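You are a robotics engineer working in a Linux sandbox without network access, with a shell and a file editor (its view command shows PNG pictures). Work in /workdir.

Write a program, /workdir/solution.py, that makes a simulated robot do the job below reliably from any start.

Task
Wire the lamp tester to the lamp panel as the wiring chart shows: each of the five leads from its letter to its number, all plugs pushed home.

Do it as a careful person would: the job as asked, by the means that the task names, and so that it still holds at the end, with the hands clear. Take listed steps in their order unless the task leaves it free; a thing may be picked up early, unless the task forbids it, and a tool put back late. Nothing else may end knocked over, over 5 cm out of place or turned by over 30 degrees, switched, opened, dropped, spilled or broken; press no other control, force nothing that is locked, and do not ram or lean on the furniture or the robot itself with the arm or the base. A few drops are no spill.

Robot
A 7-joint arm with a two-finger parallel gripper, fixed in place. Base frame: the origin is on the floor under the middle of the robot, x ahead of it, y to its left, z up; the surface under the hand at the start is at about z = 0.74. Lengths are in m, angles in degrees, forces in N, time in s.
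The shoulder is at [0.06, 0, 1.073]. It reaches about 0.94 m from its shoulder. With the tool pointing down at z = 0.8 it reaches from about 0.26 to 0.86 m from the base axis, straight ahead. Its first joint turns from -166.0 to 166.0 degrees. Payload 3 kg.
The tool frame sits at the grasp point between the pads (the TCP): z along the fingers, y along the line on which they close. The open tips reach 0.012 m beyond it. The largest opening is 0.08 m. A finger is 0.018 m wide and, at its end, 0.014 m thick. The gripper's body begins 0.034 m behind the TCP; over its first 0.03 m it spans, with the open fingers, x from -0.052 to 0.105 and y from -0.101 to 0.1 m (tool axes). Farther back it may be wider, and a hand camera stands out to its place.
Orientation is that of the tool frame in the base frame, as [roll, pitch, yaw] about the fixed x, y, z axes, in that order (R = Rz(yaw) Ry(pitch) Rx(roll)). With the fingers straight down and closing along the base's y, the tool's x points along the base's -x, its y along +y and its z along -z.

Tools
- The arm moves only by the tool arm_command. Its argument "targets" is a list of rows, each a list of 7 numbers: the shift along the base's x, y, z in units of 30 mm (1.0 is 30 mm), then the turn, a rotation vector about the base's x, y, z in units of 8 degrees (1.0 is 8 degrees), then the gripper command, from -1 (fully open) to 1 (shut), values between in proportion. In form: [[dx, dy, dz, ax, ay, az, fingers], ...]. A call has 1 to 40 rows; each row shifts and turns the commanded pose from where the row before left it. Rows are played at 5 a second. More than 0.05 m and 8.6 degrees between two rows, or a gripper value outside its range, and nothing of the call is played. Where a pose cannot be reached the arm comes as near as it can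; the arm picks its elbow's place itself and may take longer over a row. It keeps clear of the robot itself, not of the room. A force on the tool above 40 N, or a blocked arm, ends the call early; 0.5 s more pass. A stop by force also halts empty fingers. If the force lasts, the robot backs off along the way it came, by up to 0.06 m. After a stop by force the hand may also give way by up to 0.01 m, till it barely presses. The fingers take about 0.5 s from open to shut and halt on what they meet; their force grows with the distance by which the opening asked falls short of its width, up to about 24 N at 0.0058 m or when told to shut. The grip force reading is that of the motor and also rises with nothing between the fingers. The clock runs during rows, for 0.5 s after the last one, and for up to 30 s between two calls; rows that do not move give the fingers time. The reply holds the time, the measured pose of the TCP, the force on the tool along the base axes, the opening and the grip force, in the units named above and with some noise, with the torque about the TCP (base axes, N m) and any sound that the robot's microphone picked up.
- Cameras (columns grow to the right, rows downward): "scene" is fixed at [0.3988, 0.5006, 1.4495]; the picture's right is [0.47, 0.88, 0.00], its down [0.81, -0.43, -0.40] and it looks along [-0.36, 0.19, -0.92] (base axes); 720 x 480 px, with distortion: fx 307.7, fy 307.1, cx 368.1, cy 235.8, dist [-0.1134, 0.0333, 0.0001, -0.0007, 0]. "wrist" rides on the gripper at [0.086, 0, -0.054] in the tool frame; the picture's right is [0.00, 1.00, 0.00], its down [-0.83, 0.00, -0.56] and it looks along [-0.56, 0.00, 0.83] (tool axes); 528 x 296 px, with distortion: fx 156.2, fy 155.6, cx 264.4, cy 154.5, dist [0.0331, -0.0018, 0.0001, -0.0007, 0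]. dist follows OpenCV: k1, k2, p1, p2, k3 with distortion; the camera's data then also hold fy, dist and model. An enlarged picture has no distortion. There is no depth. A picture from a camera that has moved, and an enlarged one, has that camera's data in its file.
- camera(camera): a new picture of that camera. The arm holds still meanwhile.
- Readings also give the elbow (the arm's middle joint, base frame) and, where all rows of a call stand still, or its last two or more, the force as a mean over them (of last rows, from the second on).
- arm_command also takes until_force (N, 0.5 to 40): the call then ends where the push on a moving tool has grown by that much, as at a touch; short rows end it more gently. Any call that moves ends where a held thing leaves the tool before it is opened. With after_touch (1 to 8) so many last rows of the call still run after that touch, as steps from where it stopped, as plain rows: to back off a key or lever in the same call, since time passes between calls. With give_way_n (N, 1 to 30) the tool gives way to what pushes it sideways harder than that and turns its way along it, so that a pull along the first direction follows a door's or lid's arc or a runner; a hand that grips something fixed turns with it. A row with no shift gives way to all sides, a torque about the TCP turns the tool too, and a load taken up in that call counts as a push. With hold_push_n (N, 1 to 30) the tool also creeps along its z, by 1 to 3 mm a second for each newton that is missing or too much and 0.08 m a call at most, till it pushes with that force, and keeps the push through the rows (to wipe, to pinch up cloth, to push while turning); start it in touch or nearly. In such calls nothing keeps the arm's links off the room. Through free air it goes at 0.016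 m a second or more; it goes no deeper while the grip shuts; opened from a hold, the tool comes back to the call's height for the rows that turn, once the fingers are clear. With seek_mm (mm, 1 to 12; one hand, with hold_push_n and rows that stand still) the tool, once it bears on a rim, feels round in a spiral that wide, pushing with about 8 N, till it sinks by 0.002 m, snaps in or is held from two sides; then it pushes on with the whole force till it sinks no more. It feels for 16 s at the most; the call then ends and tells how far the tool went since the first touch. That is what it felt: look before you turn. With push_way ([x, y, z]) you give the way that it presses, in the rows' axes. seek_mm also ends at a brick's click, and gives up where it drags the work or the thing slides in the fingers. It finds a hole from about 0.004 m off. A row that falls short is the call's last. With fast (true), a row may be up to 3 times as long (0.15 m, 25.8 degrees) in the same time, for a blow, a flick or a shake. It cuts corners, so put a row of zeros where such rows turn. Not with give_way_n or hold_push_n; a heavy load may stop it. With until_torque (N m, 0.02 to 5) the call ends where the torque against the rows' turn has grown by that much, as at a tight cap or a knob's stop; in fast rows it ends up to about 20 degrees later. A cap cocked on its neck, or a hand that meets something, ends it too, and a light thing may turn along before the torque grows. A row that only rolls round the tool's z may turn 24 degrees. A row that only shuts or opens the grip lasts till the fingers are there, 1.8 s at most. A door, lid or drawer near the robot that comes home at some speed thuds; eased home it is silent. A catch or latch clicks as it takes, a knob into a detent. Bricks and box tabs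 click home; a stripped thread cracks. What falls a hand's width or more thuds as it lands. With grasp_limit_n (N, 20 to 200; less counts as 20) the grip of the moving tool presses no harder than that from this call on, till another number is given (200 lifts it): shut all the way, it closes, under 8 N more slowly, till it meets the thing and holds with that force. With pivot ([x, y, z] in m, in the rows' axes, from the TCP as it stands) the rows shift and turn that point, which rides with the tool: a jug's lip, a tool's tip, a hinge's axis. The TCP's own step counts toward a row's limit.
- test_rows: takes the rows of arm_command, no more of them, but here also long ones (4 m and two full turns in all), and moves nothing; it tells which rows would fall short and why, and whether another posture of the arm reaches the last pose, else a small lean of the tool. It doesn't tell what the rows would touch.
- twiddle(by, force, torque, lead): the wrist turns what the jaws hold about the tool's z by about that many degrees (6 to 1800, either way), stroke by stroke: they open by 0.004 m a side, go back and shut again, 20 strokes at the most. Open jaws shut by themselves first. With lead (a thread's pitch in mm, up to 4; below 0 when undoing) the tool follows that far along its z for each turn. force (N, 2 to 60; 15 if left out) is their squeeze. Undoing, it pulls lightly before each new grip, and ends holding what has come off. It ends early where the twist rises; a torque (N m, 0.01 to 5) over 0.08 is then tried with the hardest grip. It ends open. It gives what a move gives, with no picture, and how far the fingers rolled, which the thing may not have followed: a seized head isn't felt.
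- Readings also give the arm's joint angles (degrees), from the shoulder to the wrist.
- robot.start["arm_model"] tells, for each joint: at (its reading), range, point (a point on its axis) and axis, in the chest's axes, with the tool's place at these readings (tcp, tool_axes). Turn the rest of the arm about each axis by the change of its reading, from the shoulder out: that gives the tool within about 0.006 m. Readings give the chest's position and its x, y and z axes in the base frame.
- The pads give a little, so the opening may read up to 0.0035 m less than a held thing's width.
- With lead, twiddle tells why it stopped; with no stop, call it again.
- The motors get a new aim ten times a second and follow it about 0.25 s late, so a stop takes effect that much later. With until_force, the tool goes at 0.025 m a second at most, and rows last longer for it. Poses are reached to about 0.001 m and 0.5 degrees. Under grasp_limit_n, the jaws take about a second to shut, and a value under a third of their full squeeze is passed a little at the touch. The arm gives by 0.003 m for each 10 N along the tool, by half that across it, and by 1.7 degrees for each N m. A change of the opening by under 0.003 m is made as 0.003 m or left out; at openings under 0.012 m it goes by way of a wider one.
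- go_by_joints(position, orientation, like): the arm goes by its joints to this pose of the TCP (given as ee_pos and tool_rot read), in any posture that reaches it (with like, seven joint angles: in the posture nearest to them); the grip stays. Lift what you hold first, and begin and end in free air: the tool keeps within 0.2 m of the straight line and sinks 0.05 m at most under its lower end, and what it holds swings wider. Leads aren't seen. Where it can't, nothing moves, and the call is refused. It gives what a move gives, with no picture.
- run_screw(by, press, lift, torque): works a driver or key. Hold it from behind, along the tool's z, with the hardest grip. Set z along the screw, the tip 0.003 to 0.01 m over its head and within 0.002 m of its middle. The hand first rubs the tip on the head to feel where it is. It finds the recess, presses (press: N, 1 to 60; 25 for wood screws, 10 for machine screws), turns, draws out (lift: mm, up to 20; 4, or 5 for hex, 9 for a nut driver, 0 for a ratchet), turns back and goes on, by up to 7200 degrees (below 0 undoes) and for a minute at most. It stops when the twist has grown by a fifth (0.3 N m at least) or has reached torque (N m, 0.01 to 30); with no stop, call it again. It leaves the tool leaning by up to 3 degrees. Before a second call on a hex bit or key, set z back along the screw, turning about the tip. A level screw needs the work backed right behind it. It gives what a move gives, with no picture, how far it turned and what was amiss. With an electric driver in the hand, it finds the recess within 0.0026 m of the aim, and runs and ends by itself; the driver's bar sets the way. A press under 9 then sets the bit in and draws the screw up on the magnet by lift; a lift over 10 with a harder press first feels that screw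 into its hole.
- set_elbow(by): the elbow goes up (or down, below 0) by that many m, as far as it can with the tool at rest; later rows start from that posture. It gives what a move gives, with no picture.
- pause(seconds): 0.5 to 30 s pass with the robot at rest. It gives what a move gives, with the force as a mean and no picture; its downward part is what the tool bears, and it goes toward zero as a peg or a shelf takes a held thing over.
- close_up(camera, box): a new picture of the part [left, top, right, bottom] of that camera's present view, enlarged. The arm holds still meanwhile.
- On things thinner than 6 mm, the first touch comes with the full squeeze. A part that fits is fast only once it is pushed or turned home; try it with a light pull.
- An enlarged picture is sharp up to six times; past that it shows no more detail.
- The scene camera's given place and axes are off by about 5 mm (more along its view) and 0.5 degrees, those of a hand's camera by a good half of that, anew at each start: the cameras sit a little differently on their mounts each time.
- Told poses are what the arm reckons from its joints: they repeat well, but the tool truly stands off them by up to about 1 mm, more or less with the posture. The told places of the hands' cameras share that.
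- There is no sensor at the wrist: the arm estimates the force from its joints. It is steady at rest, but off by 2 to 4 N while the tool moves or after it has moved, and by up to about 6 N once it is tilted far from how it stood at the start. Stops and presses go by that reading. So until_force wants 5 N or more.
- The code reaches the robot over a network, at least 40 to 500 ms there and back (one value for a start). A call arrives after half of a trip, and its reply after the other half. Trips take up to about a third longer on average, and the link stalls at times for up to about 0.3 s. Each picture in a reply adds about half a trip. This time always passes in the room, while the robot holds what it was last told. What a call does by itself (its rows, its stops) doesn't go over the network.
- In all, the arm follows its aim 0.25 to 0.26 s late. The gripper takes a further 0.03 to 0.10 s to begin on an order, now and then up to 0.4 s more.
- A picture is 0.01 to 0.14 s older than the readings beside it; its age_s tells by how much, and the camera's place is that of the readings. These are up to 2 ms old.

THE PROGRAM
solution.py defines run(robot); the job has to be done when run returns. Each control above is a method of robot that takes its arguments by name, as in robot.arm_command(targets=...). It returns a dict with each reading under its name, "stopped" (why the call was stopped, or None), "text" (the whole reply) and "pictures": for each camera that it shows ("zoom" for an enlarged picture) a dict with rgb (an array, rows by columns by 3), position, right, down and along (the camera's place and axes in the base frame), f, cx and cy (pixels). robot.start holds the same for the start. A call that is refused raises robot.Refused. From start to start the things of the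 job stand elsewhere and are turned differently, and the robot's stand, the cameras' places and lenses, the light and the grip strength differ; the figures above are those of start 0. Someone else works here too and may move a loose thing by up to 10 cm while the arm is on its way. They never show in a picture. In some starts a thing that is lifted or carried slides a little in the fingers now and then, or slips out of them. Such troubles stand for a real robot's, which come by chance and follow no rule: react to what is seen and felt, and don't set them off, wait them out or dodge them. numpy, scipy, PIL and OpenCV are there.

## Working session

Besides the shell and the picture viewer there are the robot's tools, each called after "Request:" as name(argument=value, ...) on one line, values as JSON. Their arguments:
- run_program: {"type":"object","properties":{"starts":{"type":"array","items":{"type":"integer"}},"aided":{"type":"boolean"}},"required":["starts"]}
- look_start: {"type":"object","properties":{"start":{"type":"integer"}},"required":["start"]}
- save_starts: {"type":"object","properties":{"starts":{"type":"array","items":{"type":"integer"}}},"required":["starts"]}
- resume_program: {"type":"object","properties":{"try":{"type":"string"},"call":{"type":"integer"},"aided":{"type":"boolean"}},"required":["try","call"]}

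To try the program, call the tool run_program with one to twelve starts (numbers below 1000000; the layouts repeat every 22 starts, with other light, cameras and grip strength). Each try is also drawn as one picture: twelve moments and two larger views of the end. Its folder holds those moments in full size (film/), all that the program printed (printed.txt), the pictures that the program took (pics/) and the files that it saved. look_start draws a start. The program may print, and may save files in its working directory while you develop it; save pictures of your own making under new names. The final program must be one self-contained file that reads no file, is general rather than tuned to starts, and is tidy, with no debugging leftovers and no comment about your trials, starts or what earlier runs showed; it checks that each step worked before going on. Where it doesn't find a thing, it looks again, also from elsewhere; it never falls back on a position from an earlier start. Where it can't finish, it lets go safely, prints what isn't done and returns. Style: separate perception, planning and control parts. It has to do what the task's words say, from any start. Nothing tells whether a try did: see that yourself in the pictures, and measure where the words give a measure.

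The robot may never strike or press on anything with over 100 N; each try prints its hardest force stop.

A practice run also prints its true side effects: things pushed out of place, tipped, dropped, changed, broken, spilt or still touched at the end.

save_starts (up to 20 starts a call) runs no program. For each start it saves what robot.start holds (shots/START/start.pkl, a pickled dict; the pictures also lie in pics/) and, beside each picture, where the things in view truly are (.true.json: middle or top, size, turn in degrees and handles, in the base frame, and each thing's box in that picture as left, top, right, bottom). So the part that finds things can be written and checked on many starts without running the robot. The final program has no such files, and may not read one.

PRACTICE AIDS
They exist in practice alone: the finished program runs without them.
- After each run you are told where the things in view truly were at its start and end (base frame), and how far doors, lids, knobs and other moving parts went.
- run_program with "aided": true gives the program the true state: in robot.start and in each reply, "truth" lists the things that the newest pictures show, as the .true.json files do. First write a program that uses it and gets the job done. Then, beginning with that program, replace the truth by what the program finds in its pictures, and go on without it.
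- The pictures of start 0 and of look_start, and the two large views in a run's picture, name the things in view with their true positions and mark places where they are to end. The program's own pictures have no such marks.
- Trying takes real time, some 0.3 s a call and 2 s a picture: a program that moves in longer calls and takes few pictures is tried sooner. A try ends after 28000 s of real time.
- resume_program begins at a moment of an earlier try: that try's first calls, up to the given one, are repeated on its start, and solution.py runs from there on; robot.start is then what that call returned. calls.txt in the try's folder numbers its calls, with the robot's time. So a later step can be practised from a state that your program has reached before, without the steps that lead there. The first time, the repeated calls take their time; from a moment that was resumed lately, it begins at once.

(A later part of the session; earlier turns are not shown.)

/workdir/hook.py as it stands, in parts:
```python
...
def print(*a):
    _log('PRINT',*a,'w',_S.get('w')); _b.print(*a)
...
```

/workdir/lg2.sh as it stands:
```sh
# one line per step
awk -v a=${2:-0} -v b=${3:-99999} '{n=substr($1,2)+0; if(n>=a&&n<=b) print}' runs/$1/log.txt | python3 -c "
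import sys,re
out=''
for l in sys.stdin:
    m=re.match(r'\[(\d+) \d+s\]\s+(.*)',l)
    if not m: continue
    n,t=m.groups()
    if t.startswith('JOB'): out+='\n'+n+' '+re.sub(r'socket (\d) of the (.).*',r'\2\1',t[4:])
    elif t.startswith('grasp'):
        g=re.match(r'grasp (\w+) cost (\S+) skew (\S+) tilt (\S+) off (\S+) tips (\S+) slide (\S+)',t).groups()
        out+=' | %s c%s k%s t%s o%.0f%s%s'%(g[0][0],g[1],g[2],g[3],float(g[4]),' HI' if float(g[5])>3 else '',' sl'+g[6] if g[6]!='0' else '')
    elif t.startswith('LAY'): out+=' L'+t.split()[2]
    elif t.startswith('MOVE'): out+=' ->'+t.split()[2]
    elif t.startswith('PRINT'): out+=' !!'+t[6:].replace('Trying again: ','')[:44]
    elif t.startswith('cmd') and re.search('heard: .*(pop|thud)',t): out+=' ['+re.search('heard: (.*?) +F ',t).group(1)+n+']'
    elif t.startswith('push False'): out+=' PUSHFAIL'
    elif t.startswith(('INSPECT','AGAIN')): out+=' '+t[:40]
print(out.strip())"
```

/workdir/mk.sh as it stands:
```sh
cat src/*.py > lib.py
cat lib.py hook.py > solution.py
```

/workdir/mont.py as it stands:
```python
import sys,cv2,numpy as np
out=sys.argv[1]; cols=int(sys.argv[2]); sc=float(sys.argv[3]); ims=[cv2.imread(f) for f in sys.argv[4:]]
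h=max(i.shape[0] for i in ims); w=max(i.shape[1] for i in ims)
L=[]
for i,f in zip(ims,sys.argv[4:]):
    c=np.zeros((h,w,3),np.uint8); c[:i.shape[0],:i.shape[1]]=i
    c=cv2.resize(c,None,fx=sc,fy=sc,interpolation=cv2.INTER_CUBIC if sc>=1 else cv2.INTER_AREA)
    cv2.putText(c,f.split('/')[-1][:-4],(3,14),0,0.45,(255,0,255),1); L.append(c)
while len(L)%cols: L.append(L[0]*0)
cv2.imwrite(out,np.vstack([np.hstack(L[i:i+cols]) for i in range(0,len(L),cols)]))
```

Request:
run_program(starts=[70,71,68,84,66,74,82,53], aided=true)

```text
start 70: the program ran to its end; ended at 786 s after 419 calls; force stops 0; side effects: none; picture: runs/030_start70/film.png
truly, at the start (base frame, m): green lead middle [0.284, 0.328, 0.742]; green plug middle [0.205, 0.427, 0.746], turned -151.0 degrees; green plug middle [0.243, 0.448, 0.746], turned -151.0 degrees; white lead middle [0.438, 0.376, 0.743]; white plug middle [0.327, 0.437, 0.746], turned -128.0 degrees; white plug middle [0.354, 0.471, 0.746], turned -128.0 degrees; red lead middle [0.414, 0.441, 0.743]; red plug middle [0.338, 0.543, 0.746], turned -153.0 degrees; red plug middle [0.378, 0.563, 0.746], turned -153.0 degrees; blue lead middle [0.521, 0.482, 0.743]; blue plug middle [0.426, 0.567, 0.746], turned -142.0 degrees; blue plug middle [0.461, 0.594, 0.746], turned -142.0 degrees; yellow lead middle [0.662, 0.538, 0.743]; yellow plug middle [0.54, 0.573, 0.746], turned -116.0 degrees; yellow plug middle [0.559, 0.612, 0.746], turned -116.0 degrees
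truly, at the end (base frame, m): green lead middle [0.409, 0.532, 0.763]; green plug middle [0.241, 0.511, 0.78], turned -134.0 degrees; green plug middle [0.428, 0.698, 0.78], turned -135.0 degrees; white lead middle [0.434, 0.537, 0.758]; white plug middle [0.295, 0.565, 0.78], turned -135.0 degrees; white plug middle [0.401, 0.671, 0.78], turned -135.0 degrees; red lead middle [0.348, 0.477, 0.757]; red plug middle [0.374, 0.644, 0.78], turned -135.0 degrees; red plug middle [0.188, 0.457, 0.781], turned 43.0 degrees; blue lead middle [0.434, 0.558, 0.759]; blue plug middle [0.268, 0.538, 0.78], turned -135.0 degrees; blue plug middle [0.455, 0.725, 0.78], turned -135.0 degrees; yellow lead middle [0.36, 0.468, 0.763]; yellow plug middle [0.347, 0.617, 0.78], turned -135.0 degrees; yellow plug middle [0.214, 0.484, 0.78], turned 45.0 degrees; brake washer middle [0.629, 0.707, 0.744], turned 45.0 degrees
Looking again: forced.
Looking again: forced.
All five leads are plugged in as the chart shows.
filled 10 calls 419 real 1299

start 71: the program ran to its end; ended at 838 s after 416 calls; force stops 0; side effects: none; picture: runs/030_start71/film.png
truly, at the start (base frame, m): green lead middle [0.309, 0.232, 0.743]; green plug middle [0.197, 0.291, 0.746], turned -128.0 degrees; green plug middle [0.224, 0.326, 0.746], turned -128.0 degrees; white lead middle [0.284, 0.33, 0.743]; white plug middle [0.165, 0.373, 0.746], turned -120.0 degrees; white plug middle [0.187, 0.411, 0.746], turned -120.0 degrees; red lead middle [0.375, 0.353, 0.743]; red plug middle [0.269, 0.423, 0.746], turned -133.0 degrees; red plug middle [0.299, 0.455, 0.746], turned -133.0 degrees; blue lead middle [0.404, 0.447, 0.743]; blue plug middle [0.295, 0.513, 0.746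], turned -131.0 degrees; blue plug middle [0.324, 0.546, 0.746], turned -131.0 degrees; yellow lead middle [0.52, 0.537, 0.743]; yellow plug middle [0.42, 0.593, 0.746], turned -110.0 degrees; yellow plug middle [0.434, 0.634, 0.746], turned -110.0 degrees
truly, at the end (base frame, m): green lead middle [0.335, 0.461, 0.769]; green plug middle [0.357, 0.627, 0.78], turned -135.0 degrees; green plug middle [0.171, 0.44, 0.78], turned 45.0 degrees; white lead middle [0.364, 0.467, 0.758]; white plug middle [0.225, 0.494, 0.78], turned -134.0 degrees; white plug middle [0.33, 0.6, 0.78], turned -135.0 degrees; red lead middle [0.284, 0.408, 0.759]; red plug middle [0.117, 0.387, 0.78], turned -135.0 degrees; red plug middle [0.304, 0.573, 0.78], turned -135.0 degrees; blue lead middle [0.361, 0.487, 0.76]; blue plug middle [0.384, 0.654, 0.78], turned -135.0 degrees; blue plug middle [0.197, 0.467, 0.78], turned 45.0 degrees; yellow lead middle [0.279, 0.389, 0.761]; yellow plug middle [0.144, 0.413, 0.78], turned -135.0 degrees; yellow plug middle [0.277, 0.546, 0.78], turned -135.0 degrees; brake washer middle [0.559, 0.636, 0.744], turned 45.0 degrees
Looking again: forced.
Looking again: forced.
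All five leads are plugged in as the chart shows.
filled 10 calls 416 real 1286

start 68: the program ran to its end; ended at 1049 s after 578 calls; force stops 0; side effects: wt green lead a on the floor; wt green lead b on the floor; picture: runs/030_start68/film.png
truly, at the start (base frame, m): green lead middle [0.267, 0.261, 0.742]; green plug middle [0.193, 0.363, 0.746], turned -154.0 degrees; green plug middle [0.232, 0.383, 0.746], turned -154.0 degrees; white lead middle [0.307, 0.425, 0.743]; white plug middle [0.188, 0.469, 0.746], turned -119.0 degrees; white plug middle [0.211, 0.505, 0.746], turned -123.0 degrees; red lead middle [0.356, 0.438, 0.743]; red plug middle [0.263, 0.526, 0.746], turned -140.0 degrees; red plug middle [0.299, 0.552, 0.746], turned -144.0 degrees; blue lead middle [0.451, 0.576, 0.743]; blue plug middle [0.335, 0.626, 0.746], turned -123.0 degrees; blue plug middle [0.359, 0.663, 0.746], turned -123.0 degrees; yellow lead middle [0.515, 0.637, 0.743]; yellow plug middle [0.422, 0.7, 0.746], turned -112.0 degrees; yellow plug middle [0.438, 0.741, 0.746], turned -112.0 degrees; wiring chart middle [0.048, 0.792, 0.873], turned 46.0 degrees
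truly, at the end (base frame, m): green lead middle [0.023, 0.428, 0.022]; green plug middle [0.028, 0.339, 0.006], turned -47.0 degrees; green plug middle [-0.032, 0.298, 0.006], turned -4.0 degrees; white lead middle [0.371, 0.549, 0.759]; white plug middle [0.224, 0.565, 0.78], turned -135.0 degrees; white plug middle [0.33, 0.671, 0.78], turned -135.0 degrees; red lead middle [0.281, 0.476, 0.759]; red plug middle [0.117, 0.457, 0.78], turned -136.0 degrees; red plug middle [0.304, 0.644, 0.78], turned -135.0 degrees; blue lead middle [0.364, 0.556, 0.76]; blue plug middle [0.198, 0.538, 0.78], turned -132.0 degrees; blue plug middle [0.384, 0.723, 0.78], turned -138.0 degrees; yellow lead middle [0.281, 0.461, 0.761]; yellow plug middle [0.144, 0.484, 0.78], turned -135.0 degrees; yellow plug middle [0.277, 0.617, 0.78], turned -134.0 degrees
Looking again: forced.
Looking again: forced.
Trying again: the green lead is not held properly.
Trying again: no loose plug is in view.
Trying again: no loose plug is in view.
Trying again: no loose plug is in view.
Trying again: no loose plug is in view.
Trying again: no loose plug is in view.
Trying again: no loose plug is in view.
Trying again: no loose plug is in view.
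Trying again: no loose plug is in view.
Trying again: no loose plug is in view.
Trying again: no loose plug is in view.
Trying again: no loose plug is in view.
Trying again: no loose plug is in view.
Trying again: no loose plug is in view.
Trying again: no loose plug is in view.
Not done: too many steps went wrong. Without a plug: socket 3 of the tester, socket 4 of the panel.
filled 8 calls 578 real 1539

start 84: the program ran to its end; ended at 710 s after 417 calls; force stops 0; side effects: none; picture: runs/030_start84/film.png
truly, at the start (base frame, m): green lead middle [0.176, 0.343, 0.743]; green plug middle [0.071, 0.414, 0.746], turned -134.0 degrees; green plug middle [0.101, 0.445, 0.746], turned -134.0 degrees; white lead middle [0.254, 0.388, 0.743]; white plug middle [0.157, 0.469, 0.746], turned -140.0 degrees; white plug middle [0.19, 0.498, 0.746], turned -140.0 degrees; red lead middle [0.26, 0.503, 0.743]; red plug middle [0.168, 0.59, 0.746], turned -143.0 degrees; red plug middle [0.203, 0.616, 0.746], turned -143.0 degrees; blue lead middle [0.406, 0.542, 0.743]; blue plug middle [0.289, 0.591, 0.746], turned -122.0 degrees; blue plug middle [0.313, 0.628, 0.746], turned -122.0 degrees; yellow lead middle [0.354, 0.594, 0.743]; yellow plug middle [0.234, 0.651, 0.746], turned -126.0 degrees; yellow plug middle [0.27, 0.679, 0.746], turned -117.0 degrees
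truly, at the end (base frame, m): green lead middle [0.23, 0.567, 0.77]; green plug middle [0.251, 0.733, 0.78], turned -135.0 degrees; green plug middle [0.064, 0.546, 0.78], turned 45.0 degrees; white lead middle [0.259, 0.574, 0.76]; white plug middle [0.118, 0.6, 0.78], turned -135.0 degrees; white plug middle [0.224, 0.706, 0.78], turned -135.0 degrees; red lead middle [0.174, 0.514, 0.76]; red plug middle [0.197, 0.679, 0.78], turned -135.0 degrees; red plug middle [0.011, 0.493, 0.78], turned 45.0 degrees; blue lead middle [0.259, 0.595, 0.76]; blue plug middle [0.091, 0.573, 0.78], turned -135.0 degrees; blue plug middle [0.278, 0.76, 0.78], turned -135.0 degrees; yellow lead middle [0.185, 0.504, 0.759]; yellow plug middle [0.038, 0.52, 0.78], turned -135.0 degrees; yellow plug middle [0.17, 0.653, 0.78], turned -135.0 degrees; brake washer middle [0.452, 0.743, 0.744], turned 45.0 degrees
Looking again: forced.
Looking again: forced.
All five leads are plugged in as the chart shows.
filled 10 calls 417 real 1232

start 66: the program ran to its end; ended at 695 s after 416 calls; force stops 0; side effects: none; picture: runs/030_start66/film.png
truly, at the start (base frame, m): green lead middle [0.232, 0.332, 0.743]; green plug middle [0.131, 0.408, 0.746], turned -135.0 degrees; green plug middle [0.163, 0.438, 0.746], turned -144.0 degrees; white lead middle [0.312, 0.333, 0.743]; white plug middle [0.229, 0.43, 0.746], turned -149.0 degrees; white plug middle [0.277, 0.455, 0.746], turned -151.0 degrees; red lead middle [0.298, 0.432, 0.743]; red plug middle [0.222, 0.534, 0.746], turned -153.0 degrees; red plug middle [0.261, 0.554, 0.746], turned -154.0 degrees; blue lead middle [0.443, 0.532, 0.743]; blue plug middle [0.332, 0.594, 0.746], turned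 -130.0 degrees; blue plug middle [0.36, 0.628, 0.746], turned -130.0 degrees; yellow lead middle [0.53, 0.599, 0.743]; yellow plug middle [0.429, 0.655, 0.746], turned -109.0 degrees; yellow plug middle [0.444, 0.696, 0.746], turned -109.0 degrees
truly, at the end (base frame, m): green lead middle [0.336, 0.531, 0.769]; green plug middle [0.357, 0.698, 0.78], turned -135.0 degrees; green plug middle [0.171, 0.511, 0.78], turned 45.0 degrees; white lead middle [0.359, 0.533, 0.76]; white plug middle [0.33, 0.671, 0.78], turned -135.0 degrees; white plug middle [0.224, 0.565, 0.78], turned 45.0 degrees; red lead middle [0.282, 0.476, 0.759]; red plug middle [0.117, 0.457, 0.78], turned -135.0 degrees; red plug middle [0.303, 0.644, 0.78], turned -135.0 degrees; blue lead middle [0.364, 0.559, 0.76]; blue plug middle [0.198, 0.538, 0.78], turned -135.0 degrees; blue plug middle [0.384, 0.725, 0.78], turned -135.0 degrees; yellow lead middle [0.281, 0.46, 0.761]; yellow plug middle [0.144, 0.484, 0.78], turned -135.0 degrees; yellow plug middle [0.277, 0.617, 0.78], turned -135.0 degrees; brake washer middle [0.559, 0.707, 0.744], turned 45.0 degrees
Looking again: forced.
Looking again: forced.
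All five leads are plugged in as the chart shows.
filled 10 calls 416 real 1177

start 74: the program ran to its end; ended at 701 s after 412 calls; force stops 0; side effects: none; picture: runs/030_start74/film.png
truly, at the start (base frame, m): green lead middle [0.28, 0.397, 0.743]; green plug middle [0.155, 0.419, 0.746], turned -111.0 degrees; green plug middle [0.17, 0.46, 0.746], turned -108.0 degrees; white lead middle [0.301, 0.395, 0.745]; white plug middle [0.214, 0.485, 0.746], turned -142.0 degrees; white plug middle [0.249, 0.51, 0.746], turned -144.0 degrees; red lead middle [0.333, 0.334, 0.745]; red plug middle [0.238, 0.418, 0.746], turned -151.0 degrees; red plug middle [0.278, 0.448, 0.746], turned -139.0 degrees; blue lead middle [0.485, 0.537, 0.743]; blue plug middle [0.366, 0.58, 0.746], turned -119.0 degrees; blue plug middle [0.387, 0.618, 0.746], turned -119.0 degrees; yellow lead middle [0.499, 0.663, 0.742]; yellow plug middle [0.382, 0.691, 0.746], turned -115.0 degrees; yellow plug middle [0.4, 0.731, 0.746], turned -115.0 degrees; wiring chart middle [0.035, 0.828, 0.873], turned 39.0 degrees
truly, at the end (base frame, m): green lead middle [0.299, 0.566, 0.761]; green plug middle [0.322, 0.733, 0.78], turned 45.0 degrees; green plug middle [0.135, 0.546, 0.78], turned 45.0 degrees; white lead middle [0.314, 0.562, 0.756]; white plug middle [0.189, 0.6, 0.78], turned -135.0 degrees; white plug middle [0.295, 0.706, 0.78], turned -135.0 degrees; red lead middle [0.235, 0.534, 0.766]; red plug middle [0.082, 0.493, 0.78], turned -135.0 degrees; red plug middle [0.268, 0.679, 0.78], turned 45.0 degrees; blue lead middle [0.329, 0.593, 0.765]; blue plug middle [0.162, 0.573, 0.78], turned -135.0 degrees; blue plug middle [0.349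, 0.76, 0.78], turned -135.0 degrees; yellow lead middle [0.24, 0.496, 0.766]; yellow plug middle [0.241, 0.652, 0.78], turned -135.0 degrees; yellow plug middle [0.108, 0.52, 0.78], turned 45.0 degrees; brake washer middle [0.523, 0.742, 0.744], turned 45.0 degrees
Looking again: forced.
Looking again: forced.
All five leads are plugged in as the chart shows.
filled 10 calls 412 real 1216

start 82: the program ran to its end; ended at 772 s after 469 calls; force stops 0; side effects: none; picture: runs/030_start82/film.png
truly, at the start (base frame, m): green lead middle [0.383, 0.34, 0.743]; green plug middle [0.284, 0.42, 0.746], turned -139.0 degrees; green plug middle [0.318, 0.449, 0.746], turned -138.0 degrees; white lead middle [0.386, 0.409, 0.743]; white plug middle [0.315, 0.514, 0.746], turned -156.0 degrees; white plug middle [0.355, 0.531, 0.746], turned -156.0 degrees; red lead middle [0.511, 0.518, 0.743]; red plug middle [0.396, 0.567, 0.746], turned -124.0 degrees; red plug middle [0.418, 0.606, 0.746], turned -121.0 degrees; blue lead middle [0.576, 0.485, 0.743]; blue plug middle [0.493, 0.58, 0.746], turned -146.0 degrees; blue plug middle [0.534, 0.606, 0.746], turned -148.0 degrees; yellow lead middle [0.558, 0.588, 0.744]; yellow plug middle [0.455, 0.659, 0.746], turned -137.0 degrees; yellow plug middle [0.484, 0.693, 0.746], turned -140.0 degrees
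truly, at the end (base frame, m): green lead middle [0.44, 0.564, 0.767]; green plug middle [0.463, 0.733, 0.78], turned 45.0 degrees; green plug middle [0.277, 0.546, 0.78], turned 45.0 degrees; white lead middle [0.461, 0.565, 0.761]; white plug middle [0.437, 0.706, 0.78], turned -135.0 degrees; white plug middle [0.33, 0.6, 0.78], turned 45.0 degrees; red lead middle [0.384, 0.512, 0.758]; red plug middle [0.41, 0.679, 0.78], turned -135.0 degrees; red plug middle [0.223, 0.493, 0.78], turned 45.0 degrees; blue lead middle [0.468, 0.598, 0.757]; blue plug middle [0.49, 0.76, 0.78], turned -135.0 degrees; blue plug middle [0.304, 0.573, 0.78], turned 46.0 degrees; yellow lead middle [0.397, 0.504, 0.759]; yellow plug middle [0.25, 0.52, 0.78], turned -135.0 degrees; yellow plug middle [0.383, 0.653, 0.78], turned -135.0 degrees; brake washer middle [0.665, 0.742, 0.744], turned 45.0 degrees
Looking again: forced.
Looking again: forced.
Trying again: the fingers met something above the yellow plug.
All five leads are plugged in as the chart shows.
filled 10 calls 469 real 1343

start 53: the program ran to its end; ended at 743 s after 410 calls; force stops 0; side effects: none; picture: runs/030_start53/film.png
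truly, at the start (base frame, m): green lead middle [0.269, 0.252, 0.743]; green plug middle [0.163, 0.322, 0.746], turned -133.0 degrees; green plug middle [0.193, 0.354, 0.746], turned -133.0 degrees; white lead middle [0.333, 0.371, 0.744]; white plug middle [0.214, 0.411, 0.746], turned -115.0 degrees; white plug middle [0.234, 0.451, 0.746], turned -121.0 degrees; red lead middle [0.409, 0.334, 0.744]; red plug middle [0.317, 0.418, 0.746], turned -151.0 degrees; red plug middle [0.353, 0.451, 0.746], turned -146.0 degrees; blue lead middle [0.365, 0.415, 0.743]; blue plug middle [0.279, 0.509, 0.746], turned -144.0 degrees; blue plug middle [0.317, 0.532, 0.746], turned -146.0 degrees; yellow lead middle [0.525, 0.392, 0.743]; yellow plug middle [0.468, 0.505, 0.746], turned -163.0 degrees; yellow plug middle [0.51, 0.518, 0.746], turned -163.0 degrees; wiring chart middle [0.029, 0.743, 0.873], turned 46.0 degrees
truly, at the end (base frame, m): green lead middle [0.335, 0.461, 0.766]; green plug middle [0.357, 0.627, 0.78], turned -135.0 degrees; green plug middle [0.171, 0.44, 0.78], turned 45.0 degrees; white lead middle [0.358, 0.462, 0.762]; white plug middle [0.33, 0.6, 0.78], turned -135.0 degrees; white plug middle [0.224, 0.494, 0.78], turned 45.0 degrees; red lead middle [0.284, 0.409, 0.758]; red plug middle [0.117, 0.387, 0.78], turned -135.0 degrees; red plug middle [0.303, 0.573, 0.78], turned -135.0 degrees; blue lead middle [0.356, 0.495, 0.756]; blue plug middle [0.384, 0.654, 0.78], turned -135.0 degrees; blue plug middle [0.197, 0.467, 0.781], turned -135.0 degrees; yellow lead middle [0.235, 0.416, 0.77]; yellow plug middle [0.277, 0.546, 0.78], turned -135.0 degrees; yellow plug middle [0.144, 0.413, 0.78], turned -135.0 degrees; brake washer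 middle [0.558, 0.637, 0.744], turned 45.0 degrees
Looking again: forced.
Looking again: forced.
All five leads are plugged in as the chart shows.
filled 10 calls 410 real 1261
```

```bash
cd /workdir && sh lg2.sh 030_start68 | cut -c1-260 | head -20; grep -n "green\|PRINT\|cmd" runs/030_start68/log.txt | grep -v "snap" | cut -c1-330 | head -30
```

```text
!!Looking again: forced. w None !!Looking again: forced. w None
76 red(119,73)h-9s0.95 p2 | b c0.02 k0 t29 o-6 L(-27,280)
110 red(-40,268)h78s0.89 t1 | b c0.00 k0 t29 o-6
140 blue(243,35)h11s0.84 p5 | b c0.19 k0 t29 o-6 L(83,270)
174 blue(115,293)h83s0.86 t4 | b c0.00 k0 t29 o-6
202 white(-16,42)h62s0.94 p3 | C c0.59 k120 t0 o-228 ->(13,100)
221 white(176,210)h-3s0.97 p3 | b c0.00 k0 t29 o-6 L(3,270)
253 white(8,280)h89s0.96 t5 | b c0.00 k0 t29 o-6
281 green(-50,147)h-18s0.89 p4 | b c0.00 k0 t29 o-6 L(43,260) [thud, thud, thud293] !!the green lead is not held properly. w 0.0 [thud294]
299 yellow(357,37)h21s0.83 p1 | b c0.56 k-36 t38 o-8 L(-67,260) PUSHFAIL
342 yellow(-70,246)h115s0.93 t2 | b c0.00 k0 t29 o-6 !!no loose plug is in view. w 0.011 !!no loose plug is in view. w 0.011 !!no loose plug is in view. w 0.011 !!no loose plug is in view. w 0.011 !!no loose plug is in view. w 0.011 !!no loose plug is in view.
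3:[24 31s] chart {'red': (0, 1), 'yellow': (1, 0), 'green': (2, 3), 'blue': (3, 4), 'white': (4, 2)}
4:[24 31s] PRINT Looking again: forced. w None
7:[48 62s] chart {'red': (0, 1), 'yellow': (1, 0), 'green': (2, 3), 'blue': (3, 4), 'white': (4, 2)}
8:[48 62s] PRINT Looking again: forced. w None
11:[72 93s] chart {'red': (0, 1), 'yellow': (1, 0), 'green': (2, 3), 'blue': (3, 4), 'white': (4, 2)}
83:[281 528s] JOB green(-50,147)h-18s0.89 socket 4 of the panel
84:[284 535s]  close green(-47,148)h-19s1.00 (array([ 0.2,  1. , -0.5]), 0, 90)
89:[293 553s]    cmd {} stop: stopped in row 21: the held thing left the tool; the commanded pose is heard: thud, thud, thud  F [-0.8, 2.3, 0.2] w 0.0
90:[293 558s] PRINT Trying again: the green lead is not held properly. w 0.0
91:[294 558s]    cmd {} stop:  heard: thud  F [-0.7, 2.3, 0.1] w 0.022
100:[327 633s]    cmd {'until_force': 26.0} stop: stopped in row 19: the force on the tool changed by as much as was ask heard: None  F [0.4, -4.3, -0.5] w 0.0108
120:[381 731s] PRINT Trying again: no loose plug is in view. w 0.011
125:[396 756s] PRINT Trying again: no loose plug is in view. w 0.011
130:[411 781s] PRINT Trying again: no loose plug is in view. w 0.011
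135:[426 806s] PRINT Trying again: no loose plug is in view. w 0.011
140:[441 830s] PRINT Trying again: no loose plug is in view. w 0.011
145:[456 853s] PRINT Trying again: no loose plug is in view. w 0.011
150:[471 878s] PRINT Trying again: no loose plug is in view. w 0.011
155:[486 902s] PRINT Trying again: no loose plug is in view. w 0.011
160:[501 925s] PRINT Trying again: no loose plug is in view. w 0.011
165:[516 949s] PRINT Trying again: no loose plug is in view. w 0.011
170:[531 974s] PRINT Trying again: no loose plug is in view. w 0.011
175:[546 998s] PRINT Trying again: no loose plug is in view. w 0.011
180:[561 1022s] PRINT Trying again: no loose plug is in view. w 0.011
185:[576 1045s] PRINT Trying again: no loose plug is in view. w 0.011
186:[578 1049s] PRINT Not done: too many steps went wrong. Without a plug: socket 3 of the tester, socket 4 of the panel. w 0.011
```

View /workdir/runs/030_start68/film.png

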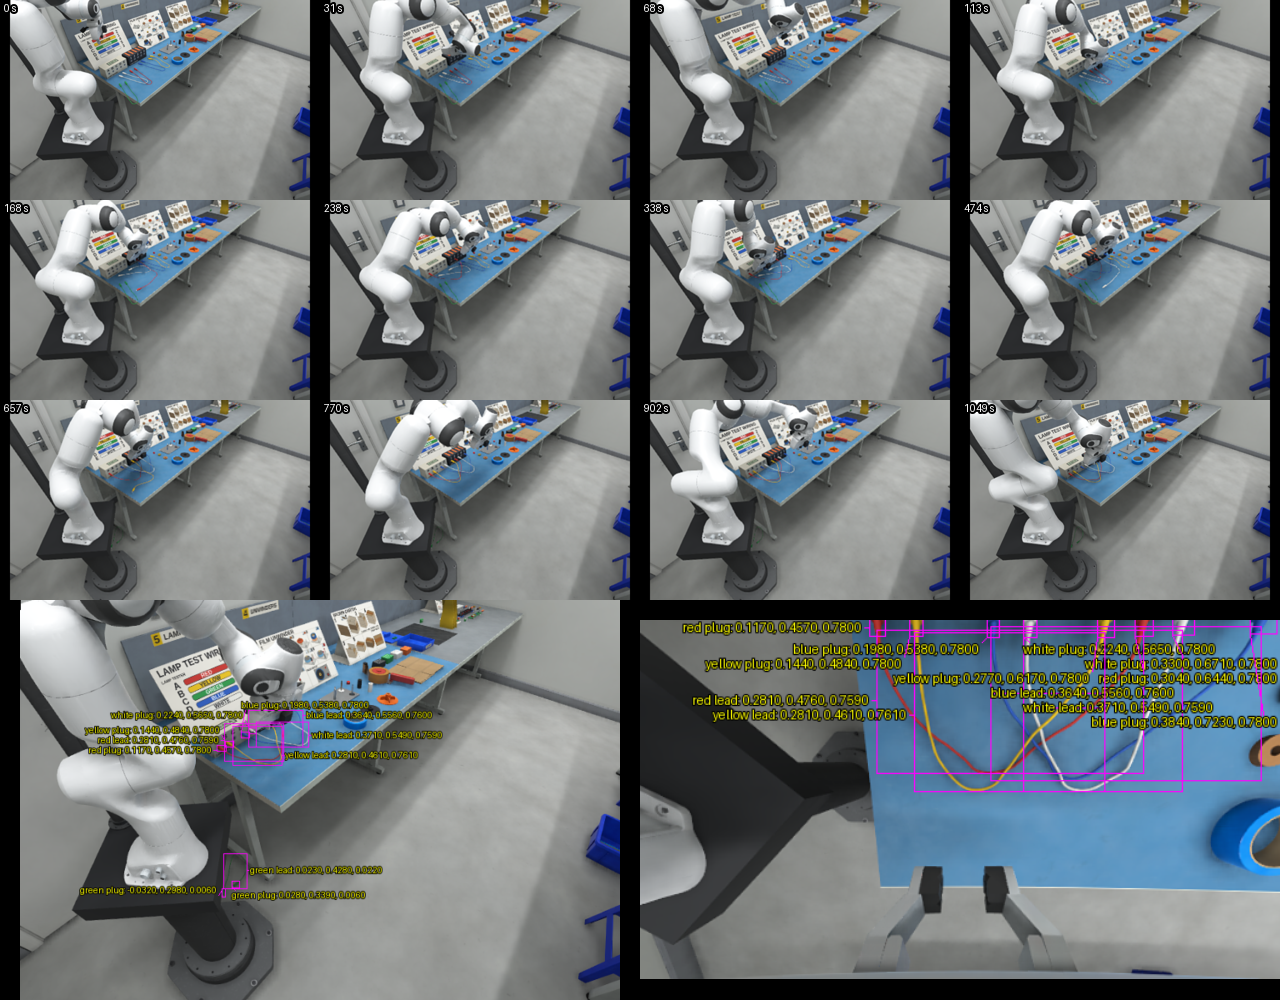

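```bash
cd /workdir && grep -l . runs/*/log.txt | wc -l; grep "left the tool" runs/*/log.txt | cut -c1-220; echo; grep "thud" runs/*/log.txt | grep -v "left the tool" | cut -c1-170 | tail -30; echo; grep -h "not held properly" runs/02[3-9]*/log.txt runs/03*/log.txt -H | cut -c1-150
```

```text
106
runs/015_start1/log.txt:[362 642s]    cmd {} stop: stopped in row 4: the held thing left the tool; the commanded pose is  heard: None  F [-0.7, -0.8, -0.3] w 0.0
runs/019_start14/log.txt:[1076 1998s]    cmd {} stop: stopped in row 24: the held thing left the tool; the commanded pose is heard: thud  F [-1.0, 3.8, -2.1] w 0.0
runs/023_start51/log.txt:[233 401s]    cmd {} stop: stopped in row 13: the held thing left the tool; the commanded pose is heard: pop  F [-1.2, 0.3, -0.7] w 0.0
runs/023_start60/log.txt:[671 1192s]    cmd {} stop: stopped in row 11: the held thing left the tool; the commanded pose is heard: None  F [-0.4, -0.6, -2.4] w 0.0
runs/025_start84/log.txt:[232 422s]    cmd {} stop: stopped in row 9: the held thing left the tool; the commanded pose is  heard: pop, pop, thud, thud  F [-1.9, -3.3, 0.4] w 0.0
runs/030_start68/log.txt:[293 553s]    cmd {} stop: stopped in row 21: the held thing left the tool; the commanded pose is heard: thud, thud, thud  F [-0.8, 2.3, 0.2] w 0.0

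runs/018_start3/log.txt:[366 600s]    cmd {} stop:  heard: thud  F [0.3, -1.0, -2.6] w 0.0201
runs/018_start4/log.txt:[377 573s]    cmd {} stop:  heard: thud  F [1.0, 1.2, -0.4] w 0.0199
runs/019_start12/log.txt:[341 526s]    cmd {} stop:  heard: thud  F [0.7, 0.3, -0.8] w 0.0204
runs/021_start16/log.txt:[100 178s]    cmd {} stop:  heard: thud  F [1.4, 0.8, 1.0] w 0.0199
runs/021_start16/log.txt:[101 179s]    cmd {} stop:  heard: thud, thud  F [1.3, 1.4, -1.3] w 0.0199
runs/023_start61/log.txt:[278 499s]    cmd {} stop:  heard: thud  F [-1.9, -2.2, 2.4] w 0.0201
runs/030_start68/log.txt:[294 558s]    cmd {} stop:  heard: thud  F [-0.7, 2.3, 0.1] w 0.022
runs/030_start74/log.txt:[153 223s]    cmd {} stop:  heard: thud  F [-0.4, -2.2, 0.8] w 0.011

runs/023_start50/log.txt:[68 105s] PRINT Trying again: the red lead is not held properly. w 0.0228
runs/023_start50/log.txt:[86 136s] PRINT Trying again: the red lead is not held properly. w 0.0
runs/023_start51/log.txt:[156 250s] PRINT Trying again: the red lead is not held properly. w 0.0
runs/023_start51/log.txt:[233 404s] PRINT Trying again: the red lead is not held properly. w 0.0
runs/023_start60/log.txt:[423 766s] PRINT Trying again: the green lead is not held properly. w 0.0
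runs/023_start60/log.txt:[445 804s] PRINT Trying again: the green lead is not held properly. w 0.0024
runs/023_start60/log.txt:[671 1195s] PRINT Trying again: the white lead is not held properly. w 0.0
runs/025_start84/log.txt:[232 424s] PRINT Trying again: the white lead is not held properly. w 0.0
runs/025_start84/log.txt:[432 867s] PRINT Trying again: the red lead is not held properly. w 0.002
runs/030_start68/log.txt:[293 558s] PRINT Trying again: the green lead is not held properly. w 0.0
```

```bash
cd /workdir && sed -n 80,96p runs/030_start68/log.txt | cut -c1-400; sed -n 286,298p runs/030_start68/calls.txt; ls runs/030_start68/*.png | tr '\n' ' '; python3 mont.py v/a.png 2 1.0 runs/030_start68/s281.png runs/030_start68/s299.png
```

```text
[273 518s]  push True lean 0.0 plug-home [-0.5  0.5  0.4] w 0.011 F [ 0.2 -1.4  2.7]
[278 524s]  gauge [ 2.9 -0.4 -0.3  0.6  0.1] 0.44 white truth (array([3.4, 0.7, 0.5]), 0, 90)
[281 528s] SURVEY r(-103,35)h20s0.41 y(357,37)h21s0.84 y(315,55)h23s0.73 g(-50,147)h-18s0.89 g(-92,133)h-18s0.86 g(-120,229)h165s0.42 b(28,30)h16s0.43 b(306,63)h-38s0.41
[281 528s] JOB green(-50,147)h-18s0.89 socket 4 of the panel
[284 535s]  close green(-47,148)h-19s1.00 (array([ 0.2,  1. , -0.5]), 0, 90)
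[285 535s]  grasp body cost 0.00 skew 0 tilt 29 off -6.0 tips 1.2 slide 0 draw 0.036
[289 544s]  took w 0.011 off [-0.5  0.2  0.3] F [0.2 0.  1.6]
[291 546s]  alone [('g', 144)]
[291 546s]  LAY to (43,260)
[293 553s]    cmd {} stop: stopped in row 21: the held thing left the tool; the commanded pose is heard: thud, thud, thud  F [-0.8, 2.3, 0.2] w 0.0
[293 558s] PRINT Trying again: the green lead is not held properly. w 0.0
[294 558s]    cmd {} stop:  heard: thud  F [-0.7, 2.3, 0.1] w 0.022
[299 566s] SURVEY y(357,37)h21s0.83 y(315,55)h23s0.74 b(111,144)h-131s0.46 b(307,62)h-38s0.41
[299 566s] JOB yellow(357,37)h21s0.83 socket 1 of the panel
[302 573s]  close yellow(352,40)h22s0.99 (array([ 0.2,  0.8, -0.5]), 1, 90)
[303 573s]  grasp body cost 0.56 skew -36 tilt 38 off -8.5 tips 1.2 slide 0 draw 0.008
[311 589s]  took w 0.0106 off [0.8 0.  1.6] F [-0.5 -1.7  2.4]
286 540.1 s arm_command
287 541.3 s arm_command
288 543.3 s arm_command
289 544.5 s arm_command
290 545.5 s arm_command
291 545.8 s close_up
292 552.6 s arm_command
293 557.5 s arm_command
294 558.8 s arm_command
295 559.8 s arm_command
296 561.3 s arm_command
297 565.1 s arm_command
298 566.1 s arm_command
runs/030_start68/c079.png runs/030_start68/c113.png runs/030_start68/c143.png runs/030_start68/c177.png runs/030_start68/c205.png runs/030_start68/c224.png runs/030_start68/c256.png runs/030_start68/c284.png runs/030_start68/c302.png runs/030_start68/c345.png runs/030_start68/film.png runs/030_start68/s076.png runs/030_start68/s110.png runs/030_start68/s140.png runs/030_start68/s174.png runs/030_start68/s202.png runs/030_start68/s221.png runs/030_start68/s253.png runs/030_start68/s281.png runs/030_start68/s299.png runs/030_start68/s342.png runs/030_start68/s372.png runs/030_start68/s375.png runs/030_start68/s378.png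 runs/030_start68/s381.png runs/030_start68/s387.png runs/030_start68/s390.png runs/030_start68/s393.png runs/030_start68/s396.png runs/030_start68/s402.png runs/030_start68/s405.png runs/030_start68/s408.png runs/030_start68/s411.png runs/030_start68/s417.png runs/030_start68/s420.png runs/030_start68/s423.png runs/030_start68/s426.png runs/030_start68/s432.png runs/030_start68/s435.png runs/030_start68/s438.png runs/030_start68/s441.png runs/030_start68/s447.png runs/030_start68/s450.png runs/030_start68/s453.png runs/030_start68/s456.png runs/030_start68/s462.png runs/030_start68/s465.png runs/030_start68/s468.png runs/030_start68/s471.png runs/030_start68/s477.png runs/030_start68/s480.png runs/030_start68/s483.png runs/030_start68/s486.png runs/030_start68/s492.png runs/030_start68/s495.png runs/030_start68/s498.png runs/030_start68/s501.png runs/030_start68/s507.png runs/030_start68/s510.png runs/030_start68/s513.png runs/030_start68/s516.png runs/030_start68/s522.png runs/030_start68/s525.png runs/030_start68/s528.png runs/030_start68/s531.png runs/030_start68/s537.png runs/030_start68/s540.png runs/030_start68/s543.png runs/030_start68/s546.png runs/030_start68/s552.png runs/030_start68/s555.png runs/030_start68/s558.png runs/030_start68/s561.png runs/030_start68/s567.png runs/030_start68/s570.png runs/030_start68/s573.png runs/030_start68/s576.png 
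```

View /workdir/v/a.png

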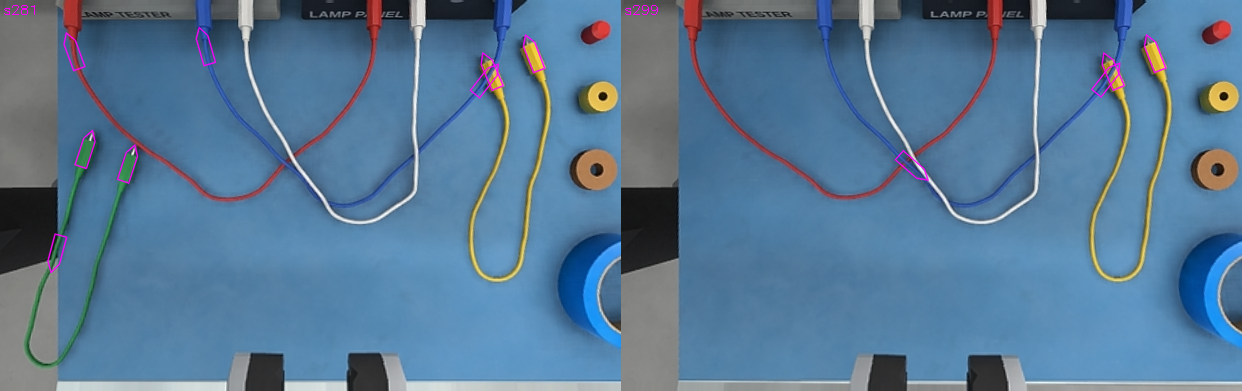

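View /workdir/runs/030_start68/c284.png

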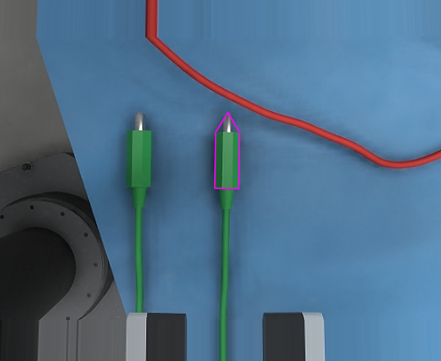

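```bash
cd /workdir && cat > solution.py <<'E'
import numpy as np, cv2
def run(robot):
    def show(tag):
        r=robot.camera(camera="scene"); cv2.imwrite(f"p{tag}.png",r['pictures']['scene']['rgb'][:,:,::-1])
        print(tag,r.get('ee_pos'),r.get('ft_force'),r.get('width'),[(t['centre'],t['tilt']) for t in r.get('truth',[]) if t['name']=='green plug'])
    show(0)
    for n,k in enumerate((8,4,3,2,1,1,1,1,1,1,2)):
        r=robot.arm_command(targets=[[0,0,0.5,0,0,0,1]]*k)
        print('  ',r['ee_pos'],r['ft_force'],r['width'],r['stopped'],r.get('heard'))
        show(n+1)
        if r['stopped']: break
E
```

```text
(no output)
```

Request:
resume_program(try="030_start68", call=292, aided=true)

```text
start 68: the program ran to its end; ended at 573 s after 23 calls; force stops 0; side effects: wt green lead b is still touched; picture: runs/031_start68/film.png
truly, at the start (base frame, m): green lead middle [0.267, 0.261, 0.742]; green plug middle [0.193, 0.363, 0.746], turned -154.0 degrees; green plug middle [0.232, 0.383, 0.746], turned -154.0 degrees; white lead middle [0.307, 0.425, 0.743]; white plug middle [0.188, 0.469, 0.746], turned -119.0 degrees; white plug middle [0.211, 0.505, 0.746], turned -123.0 degrees; red lead middle [0.356, 0.438, 0.743]; red plug middle [0.263, 0.526, 0.746], turned -140.0 degrees; red plug middle [0.299, 0.552, 0.746], turned -144.0 degrees; blue lead middle [0.451, 0.576, 0.743]; blue plug middle [0.335, 0.626, 0.746], turned -123.0 degrees; blue plug middle [0.359, 0.663, 0.746], turned -123.0 degrees; yellow lead middle [0.515, 0.637, 0.743]; yellow plug middle [0.422, 0.7, 0.746], turned -112.0 degrees; yellow plug middle [0.438, 0.741, 0.746], turned -112.0 degrees; wiring chart middle [0.048, 0.792, 0.873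], turned 46.0 degrees
truly, at the end (base frame, m): green lead middle [0.173, 0.444, 1.07]; green plug middle [0.169, 0.439, 0.842], turned 44.0 degrees; green plug middle [0.158, 0.457, 1.295], turned -134.0 degrees; white lead middle [0.372, 0.549, 0.759]; white plug middle [0.224, 0.565, 0.78], turned -135.0 degrees; white plug middle [0.33, 0.671, 0.78], turned -135.0 degrees; red lead middle [0.283, 0.477, 0.76]; red plug middle [0.117, 0.457, 0.78], turned -134.0 degrees; red plug middle [0.304, 0.644, 0.78], turned -135.0 degrees; blue lead middle [0.364, 0.556, 0.76]; blue plug middle [0.198, 0.538, 0.78], turned -132.0 degrees; blue plug middle [0.384, 0.723, 0.78], turned -139.0 degrees; yellow lead middle [0.515, 0.637, 0.743]; yellow plug middle [0.422, 0.7, 0.746], turned -112.0 degrees; yellow plug middle [0.438, 0.741, 0.746], turned -112.0 degrees
0 None None None [([0.174, 0.345, 0.746], 90), ([0.158, 0.456, 0.92], 155)]
   [0.1654, 0.4485, 1.0394] [-3.1, 0.2, -0.5] 0.011 None None
1 None None None [([0.146, 0.367, 0.604], 10), ([0.158, 0.456, 1.04], 155)]
   [0.1654, 0.4481, 1.1] [-0.4, 1.3, -0.4] 0.011 None None
2 None None None [([0.135, 0.366, 0.661], 2), ([0.158, 0.456, 1.101], 155)]
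   [0.1659, 0.4486, 1.1444] [-1.4, 0.0, -2.1] 0.011 None None
3 None None None [([0.128, 0.371, 0.697], 8), ([0.158, 0.456, 1.145], 155)]
   [0.1645, 0.4467, 1.1665] [-5.0, -3.4, -25.6] 0.011 None None
4 None None None [([0.091, 0.353, 0.849], 72), ([0.158, 0.456, 1.174], 156)]
   [0.1654, 0.4487, 1.19] [-0.4, 0.3, -0.3] 0.011 None thud
5 None None None [([0.128, 0.405, 0.759], 39), ([0.157, 0.456, 1.19], 156)]
   [0.1655, 0.4486, 1.2047] [-0.5, 1.6, -1.8] 0.011 None None
6 None None None [([0.122, 0.403, 0.762], 22), ([0.158, 0.456, 1.205], 156)]
   [0.1659, 0.4488, 1.2198] [-2.2, 0.7, -2.3] 0.011 None None
7 None None None [([0.163, 0.412, 0.768], 4), ([0.158, 0.456, 1.22], 156)]
   [0.1653, 0.4488, 1.2348] [-0.9, -0.4, -0.5] 0.011 None None
8 None None None [([0.162, 0.414, 0.783], 5), ([0.158, 0.457, 1.235], 156)]
   [0.1654, 0.4486, 1.2496] [-0.6, 0.6, -0.9] 0.011 None None
9 None None None [([0.16, 0.42, 0.798], 6), ([0.157, 0.456, 1.25], 156)]
   [0.166, 0.4488, 1.2647] [-1.5, 0.7, -0.6] 0.011 None None
10 None None None [([0.17, 0.44, 0.812], 1), ([0.158, 0.456, 1.265], 156)]
   [0.1657, 0.4488, 1.2946] [-1.0, 1.2, -1.6] 0.011 None None
11 None None None [([0.169, 0.438, 0.842], 2), ([0.158, 0.457, 1.295], 156)]
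```

```bash
cd /workdir && sh mk.sh && python3 - <<'E'
import glob,re,cv2,numpy as np
best={}
for d in sorted(glob.glob('runs/02[1-9]_start*')+glob.glob('runs/030*')):
    s=sorted(glob.glob(d+'/s[0-9]*.png'))
    if s and int(re.search(r's(\d+)\.png',s[0]).group(1))<90: best[int(d.split('start')[1])%22]=s[0]
ims=[]
for k in sorted(best):
    im=cv2.imread(best[k])[:,:230].copy(); cv2.putText(im,str(k),(2,380),0,0.8,(0,255,255),2); ims.append(im)
print(len(ims),ims[0].shape)
while len(ims)%8: ims.append(np.zeros_like(ims[0]))
out=np.vstack([np.hstack(ims[i:i+8]) for i in range(0,len(ims),8)])
cv2.imwrite('v/a.png',cv2.resize(out,None,fx=0.85,fy=0.85,interpolation=cv2.INTER_AREA))
E
```

```text
22 (391, 230, 3)
```

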